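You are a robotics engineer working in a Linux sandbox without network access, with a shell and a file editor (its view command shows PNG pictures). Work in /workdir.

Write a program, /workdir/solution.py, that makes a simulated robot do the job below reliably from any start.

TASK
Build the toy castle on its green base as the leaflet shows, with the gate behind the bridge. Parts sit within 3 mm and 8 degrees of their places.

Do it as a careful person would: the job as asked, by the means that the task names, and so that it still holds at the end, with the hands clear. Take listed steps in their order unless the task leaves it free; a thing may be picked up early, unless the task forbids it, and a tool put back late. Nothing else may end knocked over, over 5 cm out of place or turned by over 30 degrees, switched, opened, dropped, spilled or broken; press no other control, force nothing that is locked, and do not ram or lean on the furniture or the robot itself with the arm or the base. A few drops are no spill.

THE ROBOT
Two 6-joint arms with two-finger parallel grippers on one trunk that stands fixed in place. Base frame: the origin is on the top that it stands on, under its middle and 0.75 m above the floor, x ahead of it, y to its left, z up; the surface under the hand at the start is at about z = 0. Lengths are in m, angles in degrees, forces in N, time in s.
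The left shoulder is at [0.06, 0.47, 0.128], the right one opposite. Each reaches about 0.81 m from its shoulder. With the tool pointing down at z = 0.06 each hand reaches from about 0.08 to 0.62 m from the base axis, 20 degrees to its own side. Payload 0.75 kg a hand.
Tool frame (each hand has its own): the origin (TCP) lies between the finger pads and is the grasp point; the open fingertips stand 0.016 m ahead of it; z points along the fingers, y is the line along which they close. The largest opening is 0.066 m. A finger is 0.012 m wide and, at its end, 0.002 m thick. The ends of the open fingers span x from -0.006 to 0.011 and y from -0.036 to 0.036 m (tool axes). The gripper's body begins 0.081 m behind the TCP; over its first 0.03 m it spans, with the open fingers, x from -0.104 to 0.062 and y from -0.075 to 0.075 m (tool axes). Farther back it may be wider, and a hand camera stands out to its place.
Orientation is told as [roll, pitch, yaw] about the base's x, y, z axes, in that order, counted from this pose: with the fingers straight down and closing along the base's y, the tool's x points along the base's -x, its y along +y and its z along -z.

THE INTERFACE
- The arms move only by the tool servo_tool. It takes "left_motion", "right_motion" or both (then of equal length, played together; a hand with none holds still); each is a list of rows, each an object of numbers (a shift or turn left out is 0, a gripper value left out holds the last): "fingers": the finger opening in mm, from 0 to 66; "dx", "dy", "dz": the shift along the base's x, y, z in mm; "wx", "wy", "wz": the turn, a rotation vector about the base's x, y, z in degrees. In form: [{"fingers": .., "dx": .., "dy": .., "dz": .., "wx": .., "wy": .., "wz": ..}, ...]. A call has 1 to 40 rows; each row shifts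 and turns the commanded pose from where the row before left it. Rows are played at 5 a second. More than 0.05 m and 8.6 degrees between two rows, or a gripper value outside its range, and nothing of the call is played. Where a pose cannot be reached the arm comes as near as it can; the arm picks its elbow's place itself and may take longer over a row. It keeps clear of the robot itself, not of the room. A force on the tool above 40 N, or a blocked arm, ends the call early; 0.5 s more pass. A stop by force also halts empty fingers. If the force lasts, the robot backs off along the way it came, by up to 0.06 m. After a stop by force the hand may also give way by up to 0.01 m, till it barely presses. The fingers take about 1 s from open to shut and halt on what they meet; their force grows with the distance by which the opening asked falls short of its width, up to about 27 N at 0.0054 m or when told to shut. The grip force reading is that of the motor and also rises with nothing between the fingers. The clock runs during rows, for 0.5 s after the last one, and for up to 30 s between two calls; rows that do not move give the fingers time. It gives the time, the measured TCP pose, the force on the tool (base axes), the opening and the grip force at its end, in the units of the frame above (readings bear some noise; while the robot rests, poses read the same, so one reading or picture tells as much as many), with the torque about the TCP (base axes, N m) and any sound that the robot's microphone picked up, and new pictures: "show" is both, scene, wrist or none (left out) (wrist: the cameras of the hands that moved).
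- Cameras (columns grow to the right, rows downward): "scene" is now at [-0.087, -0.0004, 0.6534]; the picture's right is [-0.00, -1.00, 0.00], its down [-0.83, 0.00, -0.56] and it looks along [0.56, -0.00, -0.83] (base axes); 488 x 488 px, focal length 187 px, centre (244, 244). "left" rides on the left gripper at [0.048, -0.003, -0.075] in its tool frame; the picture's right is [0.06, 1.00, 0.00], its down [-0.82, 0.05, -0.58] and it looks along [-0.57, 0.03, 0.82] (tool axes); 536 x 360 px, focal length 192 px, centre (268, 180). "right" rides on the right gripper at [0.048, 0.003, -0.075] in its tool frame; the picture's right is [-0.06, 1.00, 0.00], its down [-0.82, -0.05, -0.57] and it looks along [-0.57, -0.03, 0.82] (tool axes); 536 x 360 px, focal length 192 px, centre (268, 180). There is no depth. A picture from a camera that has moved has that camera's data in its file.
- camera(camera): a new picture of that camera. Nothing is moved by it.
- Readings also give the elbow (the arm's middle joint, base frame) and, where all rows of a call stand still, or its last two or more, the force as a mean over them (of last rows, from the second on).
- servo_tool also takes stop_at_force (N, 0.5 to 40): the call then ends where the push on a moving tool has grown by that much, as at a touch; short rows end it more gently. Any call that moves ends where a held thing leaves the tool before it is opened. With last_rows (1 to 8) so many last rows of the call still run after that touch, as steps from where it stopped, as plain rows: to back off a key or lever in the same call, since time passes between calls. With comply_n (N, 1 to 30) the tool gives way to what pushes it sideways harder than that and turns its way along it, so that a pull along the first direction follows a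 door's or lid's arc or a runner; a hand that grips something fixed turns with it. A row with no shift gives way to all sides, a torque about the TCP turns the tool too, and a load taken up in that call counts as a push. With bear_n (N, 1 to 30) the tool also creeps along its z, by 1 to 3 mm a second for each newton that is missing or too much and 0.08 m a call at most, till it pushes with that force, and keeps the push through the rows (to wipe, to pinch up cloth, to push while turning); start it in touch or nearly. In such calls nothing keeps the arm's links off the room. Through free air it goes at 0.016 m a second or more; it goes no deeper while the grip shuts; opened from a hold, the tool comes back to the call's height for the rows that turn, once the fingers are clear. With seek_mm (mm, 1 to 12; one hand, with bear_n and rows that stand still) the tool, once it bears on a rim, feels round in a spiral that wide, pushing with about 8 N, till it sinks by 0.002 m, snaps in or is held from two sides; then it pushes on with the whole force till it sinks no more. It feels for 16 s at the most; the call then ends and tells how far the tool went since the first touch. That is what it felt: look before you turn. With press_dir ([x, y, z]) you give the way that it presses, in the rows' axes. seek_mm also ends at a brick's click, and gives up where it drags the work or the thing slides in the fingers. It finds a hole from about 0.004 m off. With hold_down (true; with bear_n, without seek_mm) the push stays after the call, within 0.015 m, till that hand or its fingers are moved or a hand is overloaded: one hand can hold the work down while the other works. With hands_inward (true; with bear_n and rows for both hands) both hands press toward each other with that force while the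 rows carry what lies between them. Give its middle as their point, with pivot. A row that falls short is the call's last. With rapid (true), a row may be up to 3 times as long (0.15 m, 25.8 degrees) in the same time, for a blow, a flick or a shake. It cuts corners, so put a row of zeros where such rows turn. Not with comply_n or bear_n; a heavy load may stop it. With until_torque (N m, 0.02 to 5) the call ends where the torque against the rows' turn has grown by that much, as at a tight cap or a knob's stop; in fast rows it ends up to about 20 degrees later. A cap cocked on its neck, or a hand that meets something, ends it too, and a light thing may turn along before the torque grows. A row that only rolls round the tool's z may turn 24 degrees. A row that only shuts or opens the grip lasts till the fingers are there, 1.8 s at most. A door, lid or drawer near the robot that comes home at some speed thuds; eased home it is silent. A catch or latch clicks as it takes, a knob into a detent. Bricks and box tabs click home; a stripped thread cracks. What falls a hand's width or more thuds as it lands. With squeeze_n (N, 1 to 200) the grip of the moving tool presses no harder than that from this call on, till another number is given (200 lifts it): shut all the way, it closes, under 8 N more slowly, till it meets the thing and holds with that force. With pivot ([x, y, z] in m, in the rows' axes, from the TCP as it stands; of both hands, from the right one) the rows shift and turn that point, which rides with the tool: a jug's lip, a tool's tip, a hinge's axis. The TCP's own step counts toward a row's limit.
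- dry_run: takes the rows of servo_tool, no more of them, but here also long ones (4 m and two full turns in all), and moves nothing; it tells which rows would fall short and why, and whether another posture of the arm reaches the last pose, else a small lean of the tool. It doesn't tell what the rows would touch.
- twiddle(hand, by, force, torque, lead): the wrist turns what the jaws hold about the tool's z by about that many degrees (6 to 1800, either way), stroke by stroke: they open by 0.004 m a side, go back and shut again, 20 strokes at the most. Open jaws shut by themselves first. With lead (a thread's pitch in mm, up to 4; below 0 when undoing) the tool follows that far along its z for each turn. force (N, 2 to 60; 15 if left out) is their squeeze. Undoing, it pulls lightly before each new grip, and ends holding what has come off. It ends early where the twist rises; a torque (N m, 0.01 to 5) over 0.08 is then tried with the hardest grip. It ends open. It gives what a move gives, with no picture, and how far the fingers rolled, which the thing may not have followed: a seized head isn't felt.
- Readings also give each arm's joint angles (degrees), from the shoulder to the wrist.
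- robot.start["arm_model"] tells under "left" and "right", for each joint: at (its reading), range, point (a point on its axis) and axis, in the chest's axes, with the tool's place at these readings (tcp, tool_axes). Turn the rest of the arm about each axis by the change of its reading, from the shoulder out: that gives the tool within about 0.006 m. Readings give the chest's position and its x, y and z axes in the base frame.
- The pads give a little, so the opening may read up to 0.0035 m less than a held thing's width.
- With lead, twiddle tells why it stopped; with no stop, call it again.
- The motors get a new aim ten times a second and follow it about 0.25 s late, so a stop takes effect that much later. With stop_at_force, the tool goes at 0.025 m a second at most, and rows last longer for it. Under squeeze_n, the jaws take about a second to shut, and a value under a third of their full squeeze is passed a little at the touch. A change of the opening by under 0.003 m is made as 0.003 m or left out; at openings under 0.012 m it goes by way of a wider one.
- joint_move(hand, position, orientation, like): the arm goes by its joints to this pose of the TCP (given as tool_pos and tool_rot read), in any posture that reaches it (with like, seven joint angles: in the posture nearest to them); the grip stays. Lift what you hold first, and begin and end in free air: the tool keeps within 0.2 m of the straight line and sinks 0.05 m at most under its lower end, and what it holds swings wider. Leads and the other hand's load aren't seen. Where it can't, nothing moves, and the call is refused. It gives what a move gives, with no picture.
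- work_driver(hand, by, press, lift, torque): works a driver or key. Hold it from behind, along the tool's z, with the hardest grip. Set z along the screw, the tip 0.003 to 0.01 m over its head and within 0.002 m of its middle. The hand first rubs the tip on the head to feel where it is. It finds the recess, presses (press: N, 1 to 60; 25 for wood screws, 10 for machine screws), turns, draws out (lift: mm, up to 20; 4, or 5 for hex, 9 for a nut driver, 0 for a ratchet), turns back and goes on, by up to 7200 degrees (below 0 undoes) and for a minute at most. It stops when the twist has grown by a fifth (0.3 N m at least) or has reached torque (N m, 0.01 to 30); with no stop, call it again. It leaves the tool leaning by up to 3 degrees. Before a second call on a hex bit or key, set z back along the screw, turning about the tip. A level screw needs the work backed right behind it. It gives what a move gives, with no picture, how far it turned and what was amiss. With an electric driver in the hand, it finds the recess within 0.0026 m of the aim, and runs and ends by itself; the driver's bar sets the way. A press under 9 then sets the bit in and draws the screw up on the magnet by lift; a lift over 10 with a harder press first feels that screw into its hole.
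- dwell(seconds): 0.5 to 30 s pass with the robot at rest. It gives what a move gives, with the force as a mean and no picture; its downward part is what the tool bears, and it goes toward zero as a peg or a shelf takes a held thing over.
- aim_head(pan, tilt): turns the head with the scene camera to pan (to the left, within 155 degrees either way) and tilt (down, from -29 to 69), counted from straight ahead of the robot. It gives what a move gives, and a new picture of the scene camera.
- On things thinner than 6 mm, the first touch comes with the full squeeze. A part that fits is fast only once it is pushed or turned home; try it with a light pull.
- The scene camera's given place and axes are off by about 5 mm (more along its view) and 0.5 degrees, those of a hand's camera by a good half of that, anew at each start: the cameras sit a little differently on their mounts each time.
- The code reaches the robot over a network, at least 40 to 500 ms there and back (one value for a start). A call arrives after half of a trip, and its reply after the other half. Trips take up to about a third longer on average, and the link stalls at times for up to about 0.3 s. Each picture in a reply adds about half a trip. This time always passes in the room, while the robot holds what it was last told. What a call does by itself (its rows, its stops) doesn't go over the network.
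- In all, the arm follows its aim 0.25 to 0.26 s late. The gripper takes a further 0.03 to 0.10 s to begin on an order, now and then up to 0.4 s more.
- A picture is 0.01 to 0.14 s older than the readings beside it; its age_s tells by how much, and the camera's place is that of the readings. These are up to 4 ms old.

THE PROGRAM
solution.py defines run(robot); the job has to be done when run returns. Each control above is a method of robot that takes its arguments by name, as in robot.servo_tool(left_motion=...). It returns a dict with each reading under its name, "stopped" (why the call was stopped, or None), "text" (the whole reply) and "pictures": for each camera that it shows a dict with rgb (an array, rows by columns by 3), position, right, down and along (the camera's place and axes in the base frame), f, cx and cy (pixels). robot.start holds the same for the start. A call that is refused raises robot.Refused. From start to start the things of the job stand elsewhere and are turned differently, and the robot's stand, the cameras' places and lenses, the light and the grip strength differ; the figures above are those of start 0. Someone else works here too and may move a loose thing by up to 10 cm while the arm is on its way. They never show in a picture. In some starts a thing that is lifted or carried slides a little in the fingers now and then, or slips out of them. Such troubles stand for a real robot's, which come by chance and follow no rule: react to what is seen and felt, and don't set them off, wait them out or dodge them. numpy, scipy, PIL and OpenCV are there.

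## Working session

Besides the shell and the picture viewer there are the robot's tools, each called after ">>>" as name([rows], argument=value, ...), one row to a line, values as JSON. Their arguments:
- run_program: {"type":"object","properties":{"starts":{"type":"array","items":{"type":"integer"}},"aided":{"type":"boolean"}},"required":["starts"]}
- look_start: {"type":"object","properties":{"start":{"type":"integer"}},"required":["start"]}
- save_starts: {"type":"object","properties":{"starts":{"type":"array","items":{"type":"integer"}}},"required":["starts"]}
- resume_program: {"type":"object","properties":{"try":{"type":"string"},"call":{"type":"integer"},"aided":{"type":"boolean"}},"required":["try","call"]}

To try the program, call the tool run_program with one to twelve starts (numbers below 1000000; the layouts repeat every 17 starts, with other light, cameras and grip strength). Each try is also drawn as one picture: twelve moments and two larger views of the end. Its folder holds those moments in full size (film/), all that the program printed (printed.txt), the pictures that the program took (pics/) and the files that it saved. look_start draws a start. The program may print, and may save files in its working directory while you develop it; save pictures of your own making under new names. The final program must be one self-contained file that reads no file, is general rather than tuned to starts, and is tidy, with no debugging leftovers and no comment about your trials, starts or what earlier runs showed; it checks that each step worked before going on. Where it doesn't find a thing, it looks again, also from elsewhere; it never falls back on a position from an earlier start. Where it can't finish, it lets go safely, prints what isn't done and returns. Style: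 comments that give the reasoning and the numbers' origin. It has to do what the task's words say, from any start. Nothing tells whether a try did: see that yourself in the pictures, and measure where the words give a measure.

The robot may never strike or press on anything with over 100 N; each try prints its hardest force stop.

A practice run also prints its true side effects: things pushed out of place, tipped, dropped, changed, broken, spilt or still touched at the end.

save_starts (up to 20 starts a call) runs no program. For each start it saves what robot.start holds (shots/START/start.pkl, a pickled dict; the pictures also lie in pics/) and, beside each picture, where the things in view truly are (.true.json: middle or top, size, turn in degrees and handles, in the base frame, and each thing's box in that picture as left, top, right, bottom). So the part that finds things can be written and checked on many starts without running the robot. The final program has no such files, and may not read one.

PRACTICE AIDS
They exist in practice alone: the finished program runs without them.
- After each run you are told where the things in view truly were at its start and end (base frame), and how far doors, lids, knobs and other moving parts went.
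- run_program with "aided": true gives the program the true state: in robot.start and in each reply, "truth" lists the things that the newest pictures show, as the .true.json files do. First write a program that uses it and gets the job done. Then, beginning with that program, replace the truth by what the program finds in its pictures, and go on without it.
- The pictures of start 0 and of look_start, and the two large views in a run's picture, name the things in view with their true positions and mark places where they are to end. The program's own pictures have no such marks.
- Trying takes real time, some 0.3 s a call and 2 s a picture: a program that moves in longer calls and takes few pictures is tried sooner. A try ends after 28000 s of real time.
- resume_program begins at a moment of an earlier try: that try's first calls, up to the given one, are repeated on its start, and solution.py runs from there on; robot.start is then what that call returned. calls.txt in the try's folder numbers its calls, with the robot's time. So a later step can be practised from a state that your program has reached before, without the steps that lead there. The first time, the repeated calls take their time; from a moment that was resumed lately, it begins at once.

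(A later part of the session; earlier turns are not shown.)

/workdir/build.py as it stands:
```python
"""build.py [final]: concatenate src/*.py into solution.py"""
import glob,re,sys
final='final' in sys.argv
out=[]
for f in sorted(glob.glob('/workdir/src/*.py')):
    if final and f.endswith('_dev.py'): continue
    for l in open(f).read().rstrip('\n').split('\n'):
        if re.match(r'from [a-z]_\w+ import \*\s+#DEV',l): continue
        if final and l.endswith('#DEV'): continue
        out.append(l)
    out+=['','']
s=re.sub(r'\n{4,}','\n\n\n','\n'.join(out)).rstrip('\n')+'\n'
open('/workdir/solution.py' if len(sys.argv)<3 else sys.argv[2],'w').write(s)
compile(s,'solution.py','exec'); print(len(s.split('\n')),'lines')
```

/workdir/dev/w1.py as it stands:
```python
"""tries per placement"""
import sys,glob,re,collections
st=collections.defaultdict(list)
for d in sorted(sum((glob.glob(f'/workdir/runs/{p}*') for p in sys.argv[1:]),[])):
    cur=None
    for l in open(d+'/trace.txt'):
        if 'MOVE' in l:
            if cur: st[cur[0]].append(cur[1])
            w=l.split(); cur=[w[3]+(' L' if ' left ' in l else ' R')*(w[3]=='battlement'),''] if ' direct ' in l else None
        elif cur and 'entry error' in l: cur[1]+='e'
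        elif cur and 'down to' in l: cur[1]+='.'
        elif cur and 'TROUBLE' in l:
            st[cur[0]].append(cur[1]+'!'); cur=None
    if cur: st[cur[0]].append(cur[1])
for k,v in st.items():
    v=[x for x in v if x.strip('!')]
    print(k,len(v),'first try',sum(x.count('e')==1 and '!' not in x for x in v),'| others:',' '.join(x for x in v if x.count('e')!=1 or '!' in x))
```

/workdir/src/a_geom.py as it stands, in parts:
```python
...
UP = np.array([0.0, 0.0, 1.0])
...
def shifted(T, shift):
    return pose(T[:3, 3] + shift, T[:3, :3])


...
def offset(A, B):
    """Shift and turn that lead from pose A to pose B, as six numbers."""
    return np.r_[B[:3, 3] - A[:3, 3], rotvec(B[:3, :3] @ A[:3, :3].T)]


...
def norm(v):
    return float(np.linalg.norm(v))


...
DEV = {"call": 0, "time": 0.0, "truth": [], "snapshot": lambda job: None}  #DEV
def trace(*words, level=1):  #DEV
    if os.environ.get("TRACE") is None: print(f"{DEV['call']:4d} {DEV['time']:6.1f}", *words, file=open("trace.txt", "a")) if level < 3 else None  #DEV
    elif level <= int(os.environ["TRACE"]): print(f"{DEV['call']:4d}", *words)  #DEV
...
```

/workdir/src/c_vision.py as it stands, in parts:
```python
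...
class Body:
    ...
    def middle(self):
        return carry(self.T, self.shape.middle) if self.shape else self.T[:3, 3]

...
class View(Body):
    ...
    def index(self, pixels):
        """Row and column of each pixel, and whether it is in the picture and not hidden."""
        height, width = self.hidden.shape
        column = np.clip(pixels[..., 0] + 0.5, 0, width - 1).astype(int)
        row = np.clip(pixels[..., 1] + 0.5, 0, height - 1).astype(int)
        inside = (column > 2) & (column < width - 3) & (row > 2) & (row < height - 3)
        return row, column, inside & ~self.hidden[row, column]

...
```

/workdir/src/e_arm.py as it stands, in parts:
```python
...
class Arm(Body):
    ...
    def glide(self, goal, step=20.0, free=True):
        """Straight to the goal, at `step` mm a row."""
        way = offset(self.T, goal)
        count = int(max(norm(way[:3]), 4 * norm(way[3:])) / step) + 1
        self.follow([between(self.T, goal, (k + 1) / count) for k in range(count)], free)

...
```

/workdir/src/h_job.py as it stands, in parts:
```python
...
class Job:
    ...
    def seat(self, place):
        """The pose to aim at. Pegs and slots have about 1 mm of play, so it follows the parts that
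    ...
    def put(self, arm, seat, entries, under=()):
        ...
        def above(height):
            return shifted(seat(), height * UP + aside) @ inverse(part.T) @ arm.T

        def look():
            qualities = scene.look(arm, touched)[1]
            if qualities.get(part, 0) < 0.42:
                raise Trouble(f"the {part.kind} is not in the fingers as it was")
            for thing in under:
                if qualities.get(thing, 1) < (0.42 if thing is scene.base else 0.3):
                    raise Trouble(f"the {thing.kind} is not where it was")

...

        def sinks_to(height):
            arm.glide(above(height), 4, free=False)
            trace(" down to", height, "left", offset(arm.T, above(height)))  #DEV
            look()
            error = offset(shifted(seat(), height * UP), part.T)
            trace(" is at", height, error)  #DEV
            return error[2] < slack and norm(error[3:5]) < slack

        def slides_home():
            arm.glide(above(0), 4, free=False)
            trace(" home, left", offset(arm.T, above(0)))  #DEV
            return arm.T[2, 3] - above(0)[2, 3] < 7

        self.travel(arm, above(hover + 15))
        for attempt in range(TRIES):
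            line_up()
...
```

```bash
cd /workdir && python - <<'EOF'
p='src/h_job.py'; s=open(p).read()
a=s.index("        def sinks_to(height):"); b=s.index('        def slides_home')
s=s[:a]+'''        def sinks_to(height):
            """Lower it and look. If it is held up but not cocked, draw it a little past the middle."""
            past = np.zeros(3)
            for _ in range(2):
                arm.glide(shifted(above(height), past), 4, free=False)
                trace(" down to", height, "left", offset(arm.T, above(height)))  #DEV
                look()
                error = offset(shifted(seat(), height * UP), part.T)
                trace(" is at", height, error)  #DEV
                if error[2] < slack or norm(error[3:5]) > 6:
                    break
                past = -np.clip(error[:3], -1.5, 1.5) * [1, 1, 0]
            return error[2] < slack and norm(error[3:5]) < slack

'''+s[b:]
open(p,'w').write(s)
EOF
python build.py
```

```text
2311 lines
```

>>> run_program(starts=[21,23,24,25,26,27], aided=true)

```text
start 21: the program ran to its end; ended at 830 s after 580 calls; force stops 0; side effects: none; picture: runs/030_start21/film.png
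truly, at the start (base frame, m): castle base middle [0.31, 0.01, 0.013], turned -92.0 degrees; grey tower middle [0.23, 0.221, 0.035], turned -73.0 degrees; cream turret middle [0.354, 0.227, 0.035], turned -88.0 degrees; brown roof middle [0.343, -0.21, 0.05], turned -58.0 degrees; grey tower middle [0.144, 0.295, 0.035], turned 0.0 degrees; cream turret middle [0.36, 0.328, 0.035], turned -97.0 degrees; brown roof middle [0.317, -0.33, 0.05], turned -69.0 degrees; grey tower middle [0.231, 0.386, 0.035], turned 117.0 degrees; cream turret middle [0.327, 0.427, 0.035], turned -109.0 degrees; brown roof middle [0.459, -0.423, 0.05], turned -89.0 degrees; beige gate middle [0.152, -0.104, 0.029], turned -93.0 degrees; grey battlement middle [0.21, -0.244, 0.029], turned -84.0 degrees; grey battlement middle [0.114, -0.302, 0.029], turned -70.0 degrees; white keep middle [0.479, 0.21, 0.07], turned -102.0 degrees; red flag middle [0.433, 0.316, 0.035], turned -98.0 degrees; brown bridge middle [0.475, -0.191, 0.009], turned -91.0 degrees
truly, at the end (base frame, m): castle base middle [0.31, 0.011, 0.013], turned -92.0 degrees; grey tower middle [0.272, 0.083, 0.047], turned -92.0 degrees; cream turret middle [0.395, 0.008, 0.109], turned 88.0 degrees; brown roof middle [0.266, -0.062, 0.169], turned -122.0 degrees; grey tower middle [0.391, 0.008, 0.047], turned 148.0 degrees; cream turret middle [0.266, -0.062, 0.109], turned -153.0 degrees; brown roof middle [0.27, 0.087, 0.169], turned 58.0 degrees; grey tower middle [0.267, -0.059, 0.047], turned 27.0 degrees; cream turret middle [0.271, 0.087, 0.109], turned 88.0 degrees; brown roof middle [0.395, 0.008, 0.169], turned -122.0 degrees; beige gate middle [0.268, 0.013, 0.041], turned -92.0 degrees; grey battlement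 middle [0.331, -0.027, 0.041], turned -152.0 degrees; grey battlement middle [0.332, 0.047, 0.041], turned -32.0 degrees; white keep middle [0.31, 0.011, 0.082], turned -152.0 degrees; red flag middle [0.309, 0.002, 0.175], turned -92.0 degrees; brown bridge middle [0.231, 0.014, 0.021], turned -92.0 degrees
The castle is built.

start 23: the program ran to its end; ended at 1113 s after 698 calls; force stops 0; side effects: none; picture: runs/030_start23/film.png
truly, at the start (base frame, m): castle base middle [0.355, 0.015, 0.013], turned -91.0 degrees; grey tower middle [0.174, 0.18, 0.035], turned -97.0 degrees; cream turret middle [0.349, 0.231, 0.035], turned -94.0 degrees; brown roof middle [0.335, -0.21, 0.05], turned -61.0 degrees; grey tower middle [0.245, 0.281, 0.035], turned 40.0 degrees; cream turret middle [0.357, 0.337, 0.035], turned -104.0 degrees; brown roof middle [0.354, -0.333, 0.05], turned -69.0 degrees; grey tower middle [0.25, 0.4, 0.035], turned 171.0 degrees; cream turret middle [0.355, 0.44, 0.035], turned -93.0 degrees; brown roof middle [0.307, -0.47, 0.05], turned -74.0 degrees; beige gate middle [0.161, -0.185, 0.029], turned -71.0 degrees; grey battlement middle [0.099, -0.241, 0.029], turned -102.0 degrees; grey battlement middle [0.165, -0.337, 0.029], turned -102.0 degrees; white keep middle [0.444, 0.218, 0.07], turned -104.0 degrees; red flag middle [0.451, 0.316, 0.035], turned -86.0 degrees; brown bridge middle [0.452, -0.196, 0.009], turned -85.0 degrees
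truly, at the end (base frame, m): castle base middle [0.354, 0.016, 0.013], turned -91.0 degrees; grey tower middle [0.314, 0.087, 0.047], turned -91.0 degrees; cream turret middle [0.439, 0.016, 0.109], turned 89.0 degrees; brown roof middle [0.439, 0.016, 0.169], turned -121.0 degrees; grey tower middle [0.312, -0.053, 0.047], turned 29.0 degrees; cream turret middle [0.31, -0.057, 0.109], turned -151.0 degrees; brown roof middle [0.312, 0.091, 0.169], turned -121.0 degrees; grey tower middle [0.435, 0.016, 0.047], turned 149.0 degrees; cream turret middle [0.312, 0.091, 0.109], turned -91.0 degrees; brown roof middle [0.31, -0.057, 0.169], turned -121.0 degrees; beige gate middle [0.311, 0.017, 0.041], turned -91.0 degrees; grey battlement middle [0.374, -0.021, 0.041], turned -151.0 degrees; grey battlement middle [0.376, 0.053, 0.041], turned 149.0 degrees; white keep middle [0.355, 0.016, 0.082], turned -91.0 degrees; red flag middle [0.352, 0.008, 0.175], turned -104.0 degrees; brown bridge middle [0.273, 0.018, 0.021], turned -91.0 degrees
Trouble: the battlement has slid too far in the fingers.
The castle is built.

start 24: the program ran to its end; ended at 1026 s after 624 calls; force stops 0; side effects: none; picture: runs/030_start24/film.png
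truly, at the start (base frame, m): castle base middle [0.349, 0.008, 0.013], turned -92.0 degrees; grey tower middle [0.143, 0.118, 0.035], turned -72.0 degrees; cream turret middle [0.262, 0.219, 0.035], turned -114.0 degrees; brown roof middle [0.33, -0.218, 0.05], turned -83.0 degrees; grey tower middle [0.142, 0.229, 0.035], turned 55.0 degrees; cream turret middle [0.331, 0.319, 0.035], turned -82.0 degrees; brown roof middle [0.388, -0.331, 0.05], turned -87.0 degrees; grey tower middle [0.239, 0.312, 0.035], turned 164.0 degrees; cream turret middle [0.364, 0.399, 0.035], turned -82.0 degrees; brown roof middle [0.332, -0.447, 0.05], turned -94.0 degrees; beige gate middle [0.145, -0.131, 0.029], turned -120.0 degrees; grey battlement middle [0.256, -0.234, 0.029], turned -100.0 degrees; grey battlement middle [0.222, -0.39, 0.029], turned -121.0 degrees; white keep middle [0.431, 0.199, 0.07], turned -108.0 degrees; red flag middle [0.52, 0.2, 0.035], turned -115.0 degrees; brown bridge middle [0.429, -0.197, 0.009], turned -94.0 degrees
truly, at the end (base frame, m): castle base middle [0.349, 0.008, 0.013], turned -92.0 degrees; grey tower middle [0.31, 0.079, 0.047], turned -92.0 degrees; cream turret middle [0.308, 0.083, 0.109], turned -92.0 degrees; brown roof middle [0.434, 0.006, 0.169], turned -2.0 degrees; cream turret middle [0.305, -0.066, 0.109], turned 28.0 degrees; brown roof middle [0.305, -0.066, 0.169], turned 58.0 degrees; grey tower middle [0.307, -0.062, 0.047], turned 28.0 degrees; cream turret middle [0.434, 0.005, 0.109], turned -91.0 degrees; brown roof middle [0.308, 0.083, 0.169], turned 58.0 degrees; beige gate middle [0.307, 0.009, 0.041], turned -92.0 degrees; grey battlement middle [0.369, -0.031, 0.041], turned -152.0 degrees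; grey battlement middle [0.371, 0.043, 0.041], turned -32.0 degrees; white keep middle [0.35, 0.008, 0.082], turned -92.0 degrees; red flag middle [0.349, -0.001, 0.175], turned -91.0 degrees; brown bridge middle [0.269, 0.01, 0.021], turned 88.0 degrees
The castle is built.

start 25: the program ran to its end; ended at 978 s after 617 calls; force stops 0; side effects: none; picture: runs/030_start25/film.png
truly, at the start (base frame, m): castle base middle [0.311, 0.013, 0.013], turned -88.0 degrees; grey tower middle [0.22, 0.221, 0.035], turned -74.0 degrees; cream turret middle [0.319, 0.22, 0.035], turned -76.0 degrees; brown roof middle [0.344, -0.209, 0.05], turned -64.0 degrees; grey tower middle [0.203, 0.315, 0.035], turned 21.0 degrees; cream turret middle [0.324, 0.32, 0.035], turned -109.0 degrees; brown roof middle [0.334, -0.326, 0.05], turned -82.0 degrees; grey tower middle [0.216, 0.447, 0.035], turned 140.0 degrees; cream turret middle [0.437, 0.419, 0.035], turned -105.0 degrees; brown roof middle [0.359, -0.473, 0.05], turned -56.0 degrees; beige gate middle [0.145, -0.135, 0.029], turned -115.0 degrees; grey battlement middle [0.151, -0.275, 0.029], turned -90.0 degrees; grey battlement middle [0.202, -0.442, 0.029], turned -105.0 degrees; white keep middle [0.425, 0.217, 0.07], turned -81.0 degrees; red flag middle [0.43, 0.286, 0.035], turned -79.0 degrees; brown bridge middle [0.438, -0.175, 0.009], turned -90.0 degrees
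truly, at the end (base frame, m): castle base middle [0.311, 0.013, 0.013], turned -88.0 degrees; grey tower middle [0.269, 0.082, 0.047], turned -88.0 degrees; cream turret middle [0.396, 0.015, 0.109], turned 92.0 degrees; brown roof middle [0.267, 0.085, 0.169], turned -118.0 degrees; grey tower middle [0.273, -0.058, 0.047], turned 32.0 degrees; cream turret middle [0.268, 0.086, 0.109], turned -88.0 degrees; brown roof middle [0.397, 0.015, 0.169], turned -119.0 degrees; grey tower middle [0.393, 0.015, 0.047], turned 152.0 degrees; cream turret middle [0.271, -0.062, 0.109], turned 152.0 degrees; brown roof middle [0.271, -0.062, 0.169], turned -59.0 degrees; beige gate middle [0.269, 0.012, 0.041], turned -88.0 degrees; grey battlement middle [0.334, -0.023, 0.041], turned -149.0 degrees; grey battlement middle [0.332, 0.05, 0.041], turned -29.0 degrees; white keep middle [0.312, 0.013, 0.082], turned -88.0 degrees; red flag middle [0.312, 0.004, 0.175], turned -91.0 degrees; brown bridge middle [0.231, 0.012, 0.021], turned -89.0 degrees
The castle is built.

start 26: the program ran to its end; ended at 1134 s after 626 calls; force stops 0; side effects: none; picture: runs/030_start26/film.png
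truly, at the start (base frame, m): castle base middle [0.319, 0.014, 0.013], turned -92.0 degrees; grey tower middle [0.255, 0.225, 0.035], turned -98.0 degrees; cream turret middle [0.339, 0.217, 0.035], turned -91.0 degrees; brown roof middle [0.331, -0.221, 0.05], turned -72.0 degrees; grey tower middle [0.125, 0.278, 0.035], turned 3.0 degrees; cream turret middle [0.351, 0.305, 0.035], turned -77.0 degrees; brown roof middle [0.323, -0.332, 0.05], turned -60.0 degrees; grey tower middle [0.234, 0.387, 0.035], turned 151.0 degrees; cream turret middle [0.472, 0.398, 0.035], turned -95.0 degrees; brown roof middle [0.298, -0.451, 0.05], turned -66.0 degrees; beige gate middle [0.185, -0.178, 0.029], turned -93.0 degrees; grey battlement middle [0.153, -0.287, 0.029], turned -58.0 degrees; grey battlement middle [0.195, -0.433, 0.029], turned -77.0 degrees; white keep middle [0.432, 0.217, 0.07], turned -88.0 degrees; brown bridge middle [0.431, -0.184, 0.009], turned -96.0 degrees; red cone middle [0.27, -0.804, 0.018], turned 86.0 degrees
truly, at the end (base frame, m): castle base middle [0.319, 0.014, 0.013], turned -92.0 degrees; grey tower middle [0.281, 0.085, 0.047], turned -92.0 degrees; cream turret middle [0.273, -0.059, 0.109], turned -152.0 degrees; brown roof middle [0.404, 0.009, 0.169], turned -122.0 degrees; grey tower middle [0.4, 0.01, 0.047], turned 148.0 degrees; cream turret middle [0.404, 0.009, 0.109], turned -92.0 degrees; brown roof middle [0.279, 0.088, 0.169], turned -122.0 degrees; grey tower middle [0.275, -0.056, 0.047], turned 28.0 degrees; cream turret middle [0.279, 0.088, 0.109], turned 88.0 degrees; brown roof middle [0.273, -0.059, 0.169], turned -122.0 degrees; beige gate middle [0.276, 0.016, 0.041], turned -92.0 degrees; grey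 battlement middle [0.337, -0.025, 0.041], turned 28.0 degrees; grey battlement middle [0.341, 0.05, 0.041], turned -32.0 degrees; white keep middle [0.319, 0.013, 0.082], turned -152.0 degrees; red flag middle [0.319, 0.004, 0.175], turned -92.0 degrees; brown bridge middle [0.238, 0.017, 0.021], turned -92.0 degrees
Trouble: stopped in row 5 (right hand): the held thing left the tool; the commanded pose is now the measured one.
The castle is built.

start 27: the program ran to its end; ended at 1817 s after 854 calls; force stops 0; side effects: none; picture: runs/030_start27/film.png
truly, at the start (base frame, m): castle base middle [0.301, 0.015, 0.013], turned -93.0 degrees; grey tower middle [0.225, 0.213, 0.035], turned -82.0 degrees; cream turret middle [0.314, 0.215, 0.035], turned -96.0 degrees; brown roof middle [0.317, -0.212, 0.05], turned -76.0 degrees; grey tower middle [0.226, 0.301, 0.035], turned -4.0 degrees; cream turret middle [0.347, 0.3, 0.035], turned -72.0 degrees; brown roof middle [0.319, -0.332, 0.05], turned -60.0 degrees; grey tower middle [0.21, 0.416, 0.035], turned 117.0 degrees; cream turret middle [0.343, 0.417, 0.035], turned -77.0 degrees; brown roof middle [0.451, -0.46, 0.05], turned -94.0 degrees; beige gate middle [0.104, -0.096, 0.029], turned -112.0 degrees; grey battlement middle [0.224, -0.207, 0.029], turned -69.0 degrees; grey battlement middle [0.199, -0.34, 0.029], turned -84.0 degrees; white keep middle [0.437, 0.217, 0.07], turned -98.0 degrees; red flag middle [0.419, 0.293, 0.035], turned -86.0 degrees; brown bridge middle [0.421, -0.227, 0.009], turned -84.0 degrees
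truly, at the end (base frame, m): castle base middle [0.301, 0.015, 0.013], turned -93.0 degrees; grey tower middle [0.263, 0.087, 0.047], turned -92.0 degrees; cream turret middle [0.255, -0.055, 0.109], turned -152.0 degrees; brown roof middle [0.255, -0.055, 0.169], turned -123.0 degrees; grey tower middle [0.381, 0.012, 0.047], turned 147.0 degrees; cream turret middle [0.261, 0.091, 0.109], turned 88.0 degrees; brown roof middle [0.385, 0.011, 0.169], turned 117.0 degrees; grey tower middle [0.257, -0.052, 0.047], turned 28.0 degrees; cream turret middle [0.385, 0.011, 0.109], turned -93.0 degrees; brown roof middle [0.261, 0.092, 0.169], turned -123.0 degrees; beige gate middle [0.258, 0.018, 0.041], turned -94.0 degrees; grey battlement middle [0.319, -0.021, 0.041], turned -153.0 degrees; grey battlement middle [0.324, 0.052, 0.041], turned -33.0 degrees; white keep middle [0.301, 0.015, 0.082], turned -153.0 degrees; red flag middle [0.3, 0.007, 0.175], turned -92.0 degrees; brown bridge middle [0.22, 0.02, 0.021], turned 87.0 degrees
Trouble: stopped in row 27 (right hand): the held thing left the tool; the commanded pose is now the measured one.
Trouble: the roof is not where the fingers are to shut.
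The castle is built.
```

```bash
cd /workdir; python dev/w1.py 030; f=runs/030_start23/trace.txt; n=$(grep "MOVE flag" $f | awk '{print $1}' | head -1); awk -v n=$n '$1>=n' $f | grep -i "flag\|entry\|is at\|hover" | sed -E 's/look (left|right) moved \[[^]]*\]/look \1/; s/ (towe|turr|batt|gate|brid|roof):[0-9.]+\/[0-9]+//g' | cut -c1-170 | head -60
```

```text
tower 18 first try 18 | others: 
gate 6 first try 5 | others: e.e..
battlement R 6 first try 3 | others: e..e..e.. e..e..e.. e.e.e..
battlement L 7 first try 6 | others: e..!
keep 6 first try 6 | others: 
bridge 6 first try 6 | others: 
turret 18 first try 18 | others: 
flag 6 first try 6 | others: 
roof 18 first try 18 | others: 
 516  821.7 MOVE flag lean 0>0 start pitch [15.  0.] w 14.5 left direct cost 2.0 from [436.31 315.47  -0.  ] to [341.07   6.84 139.92] pitch [15.06 -0.01] grip cost 0
 521  829.8  look left base:0.78/106(-13.5 -9.8 0.0 | 0.4) keep:0.57/94 flag:0.74/145
 525  834.8  look left base:0.95/127(-13.4 -8.6 0.0 | 0.4) flag:0.85/374
 536  854.5   SLID flag [-0.32  2.78 -1.42  6.04  0.18  2.61]
 536  854.5  look left base:0.92/547(-13.3 -8.7 0.0 | 0.4) keep:0.68/301 flag*:0.71/281(-12.8 -5.1 5.0 | 2.9)
 536  854.5  hover error [  2.04  -5.99 -15.01  -5.57  -0.26  -2.54]
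 538  857.2   SLID flag [ 0.2  -1.95 -2.12 -3.09 -0.25  1.64]
 538  857.2  look left base:0.94/499(-13.2 -8.7 0.0 | 0.5) keep:0.77/410 flag*:0.73/240(-12.0 -9.7 2.3 | 5.5)
 538  857.2  hover error [ 1.75 -0.27  1.7   3.37  0.44 -2.01]
 542  862.9   SLID flag [ 0.02 -0.19 -0.51  1.02 -0.12  4.94]
 542  862.9  look left base:0.94/537(-13.1 -8.7 0.0 | 0.5) keep:0.75/354 flag*:0.77/263(-12.4 -7.8 1.3 | 10.6)
 542  862.9  hover error [ 0.85 -1.21  0.71 -1.06  0.06 -5.07]
 548  871.9  look left base:0.94/490(-13.2 -8.8 0.0 | 0.5) keep:0.77/387 flag*:0.71/238(-13.0 -8.3 2.4 | 13.0)
 548  871.9  hover error [ 0.57 -0.67 -1.4   0.82 -0.1  -2.57]
 551  877.6  entry error [-0.56  0.18  1.18  0.11  0.04  0.13] aside [0. 0. 0.]
 553  879.8  look left base:0.96/425(-13.5 -9.0 0.0 | 0.5) keep:0.75/455 flag*:0.82/263(-12.0 -8.0 2.4 | 12.3)
 553  879.8  is at 0 [-0.47  1.61  2.53 -0.75 -0.2  -1.26]
 557  884.8  look left base:0.89/478(-13.3 -8.8 0.0 | 0.5) keep:0.73/309 flag:0.83/146(-12.8 -9.8 -0.1 | 12.3)
 557  884.8   sits flag [ 0.8   0.02 -0.02  0.07  0.01 -1.15] (-12.8 -9.8 -0.1 | 12.3) (-13.3 -8.8 0.0 | 0.5)
 568  904.3  look right keep:0.53/83 flag:0.62/38
 572  909.4  look right keep:0.63/137 flag:0.81/42
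 582  930.5  look right base:1.00/130(-13.3 -8.5 0.0 | 0.4) keep:0.96/138 flag:0.73/430 roof*:0.87/846(-13.7 -9.2 0.8 | 0.2)
 582  930.5  hover error [  1.77  -0.08 -10.06   1.52  -1.38   0.21]
 586  936.0  look right base:0.90/122(-13.3 -8.4 0.0 | 0.4) keep:0.94/169 flag:0.75/468 roof*:0.86/892(-12.5 -7.3 0.2 | 0.1)
 586  936.0  hover error [ 0.45  0.14 -3.48 -0.22  0.09  0.26]
 592  946.2  entry error [ 0.03 -1.43  2.34  0.33 -0.19 -0.18] aside [0. 0. 0.]
 594  948.3  look right base:1.00/129(-13.4 -8.4 0.0 | 0.4) keep:0.85/237 flag:0.76/521 roof*:0.82/930(-12.2 -7.6 -0.3 | 0.2)
 594  948.3  is at 17 [ 0.98  1.59 -1.01 -0.37  0.23 -0.2 ]
 600  955.8  look right base:1.00/212(-13.5 -8.2 0.0 | 0.4) keep:0.81/348 flag:0.62/350(-12.9 -7.3 -0.2 | -0.0)
 608  969.4  look right base:0.70/299(-13.3 -8.2 0.0 | 0.7) keep:0.64/147 flag:0.68/95
 611  972.7  look right base:0.88/148(-13.1 -10.0 0.0 | 0.6) keep:0.61/157 flag:0.76/83
 618  986.6  look right base:0.96/153(-13.5 -9.9 0.0 | 0.4) keep:0.92/77 flag:0.61/353 roof*:0.87/1040(-11.9 -9.4 -0.6 | 0.5)
 618  986.6  hover error [  1.69   1.49 -17.58   0.63  -0.37  -0.18]
 621  990.6  look right base:0.97/153(-13.3 -10.0 0.0 | 0.3) keep:0.94/112 flag:0.70/327 roof*:0.83/1040(-11.7 -9.1 -0.7 | 0.3)
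 621  990.6  hover error [-0.53 -0.79  3.57  0.29 -0.09  0.05]
 622  992.7  entry error [-0.5  -0.05 -0.07 -0.14 -0.05  0.02] aside [0. 0. 0.]
 624  994.7  look right base:0.95/164(-13.1 -10.2 0.0 | 0.3) keep:0.89/135 flag:0.70/365 roof*:0.81/955(-12.6 -8.6 0.1 | 0.1)
 624  994.7  is at 17 [ 0.57  0.45  2.26 -0.    0.14 -0.22]
 630 1002.3  look right base:0.98/195(-13.1 -10.2 0.0 | 0.4) keep:0.79/244 flag:0.53/341(-11.9 -10.0 -0.2 | 0.2)
 647 1031.2  hover error [  4.02   1.96 -11.12   1.38  -1.12  -0.29]
 649 1033.7  hover error [-0.57 -0.6   0.8   0.6  -0.51  0.15]
 653 1040.7  entry error [ 0.45 -0.35 -0.78 -0.2  -0.04 -0.01] aside [0. 0. 0.]
 655 1042.9  is at 17 [-0.55 -1.13 -2.14 -0.34  0.27 -0.08]
 660 1050.0  look right base:0.93/339(-12.9 -10.1 0.0 | 0.4) flag:0.79/80(-12.2 -9.7 -0.2 | 0.2)
 663 1054.3  look right base:0.83/284(-12.9 -9.9 0.0 | 0.4) flag:0.77/47
 670 1066.1  look left base:0.81/340(-12.7 -9.8 0.0 | 0.5) flag:0.66/138
 670 1066.1   sits flag [ 0.66  0.04  0.01  0.06  0.06 -4.68] (-12.4 -10.8 -0.1 | 8.8) (-12.7 -9.8 0.0 | 0.5)
 671 1066.1  look left base:0.79/351(-12.7 -9.7 0.0 | 0.5) flag:0.68/139
 673 1069.3  look left base:0.87/392(-12.6 -9.7 0.0 | 0.5) flag:0.60/79
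 676 1075.0  look left base:0.86/357(-12.8 -9.6 0.0 | 0.4) keep:0.79/285 flag:0.71/178(-13.1 -9.8 -0.3 | 0.5)
 677 1075.0  look left base:0.84/371(-12.9 -9.6 0.0 | 0.4) keep:0.83/291 flag:0.70/174
 683 1088.0  look right base:0.89/346(-12.6 -9.7 0.0 | 0.5) flag:0.76/92
 686 1092.7  look right base:0.88/211(-12.7 -9.5 0.0 | 0.4) keep:0.76/238 flag:0.73/97(-11.6 -10.5 -0.2 | -0.5)
 693 1104.9  look left base:0.88/381(-12.8 -9.6 0.0 | 0.6) flag:0.79/171(-12.8 -10.0 -0.5 | 1.0)
```

```bash
cd /workdir && ls && wc -l src/*.py
```

```text
build.py
cases
dev
drop.off
ld.py
mont.py
old
pics
runs
shots
show.py
solution.py
src
start0
tab.py
tmp
   212 src/a_geom.py
   154 src/b_shapes.py
   326 src/c_vision.py
   232 src/d_search.py
   258 src/e_arm.py
   221 src/f_scene.py
   289 src/g_plan.py
   517 src/h_job.py
   107 src/z_dev.py
  2316 total
```

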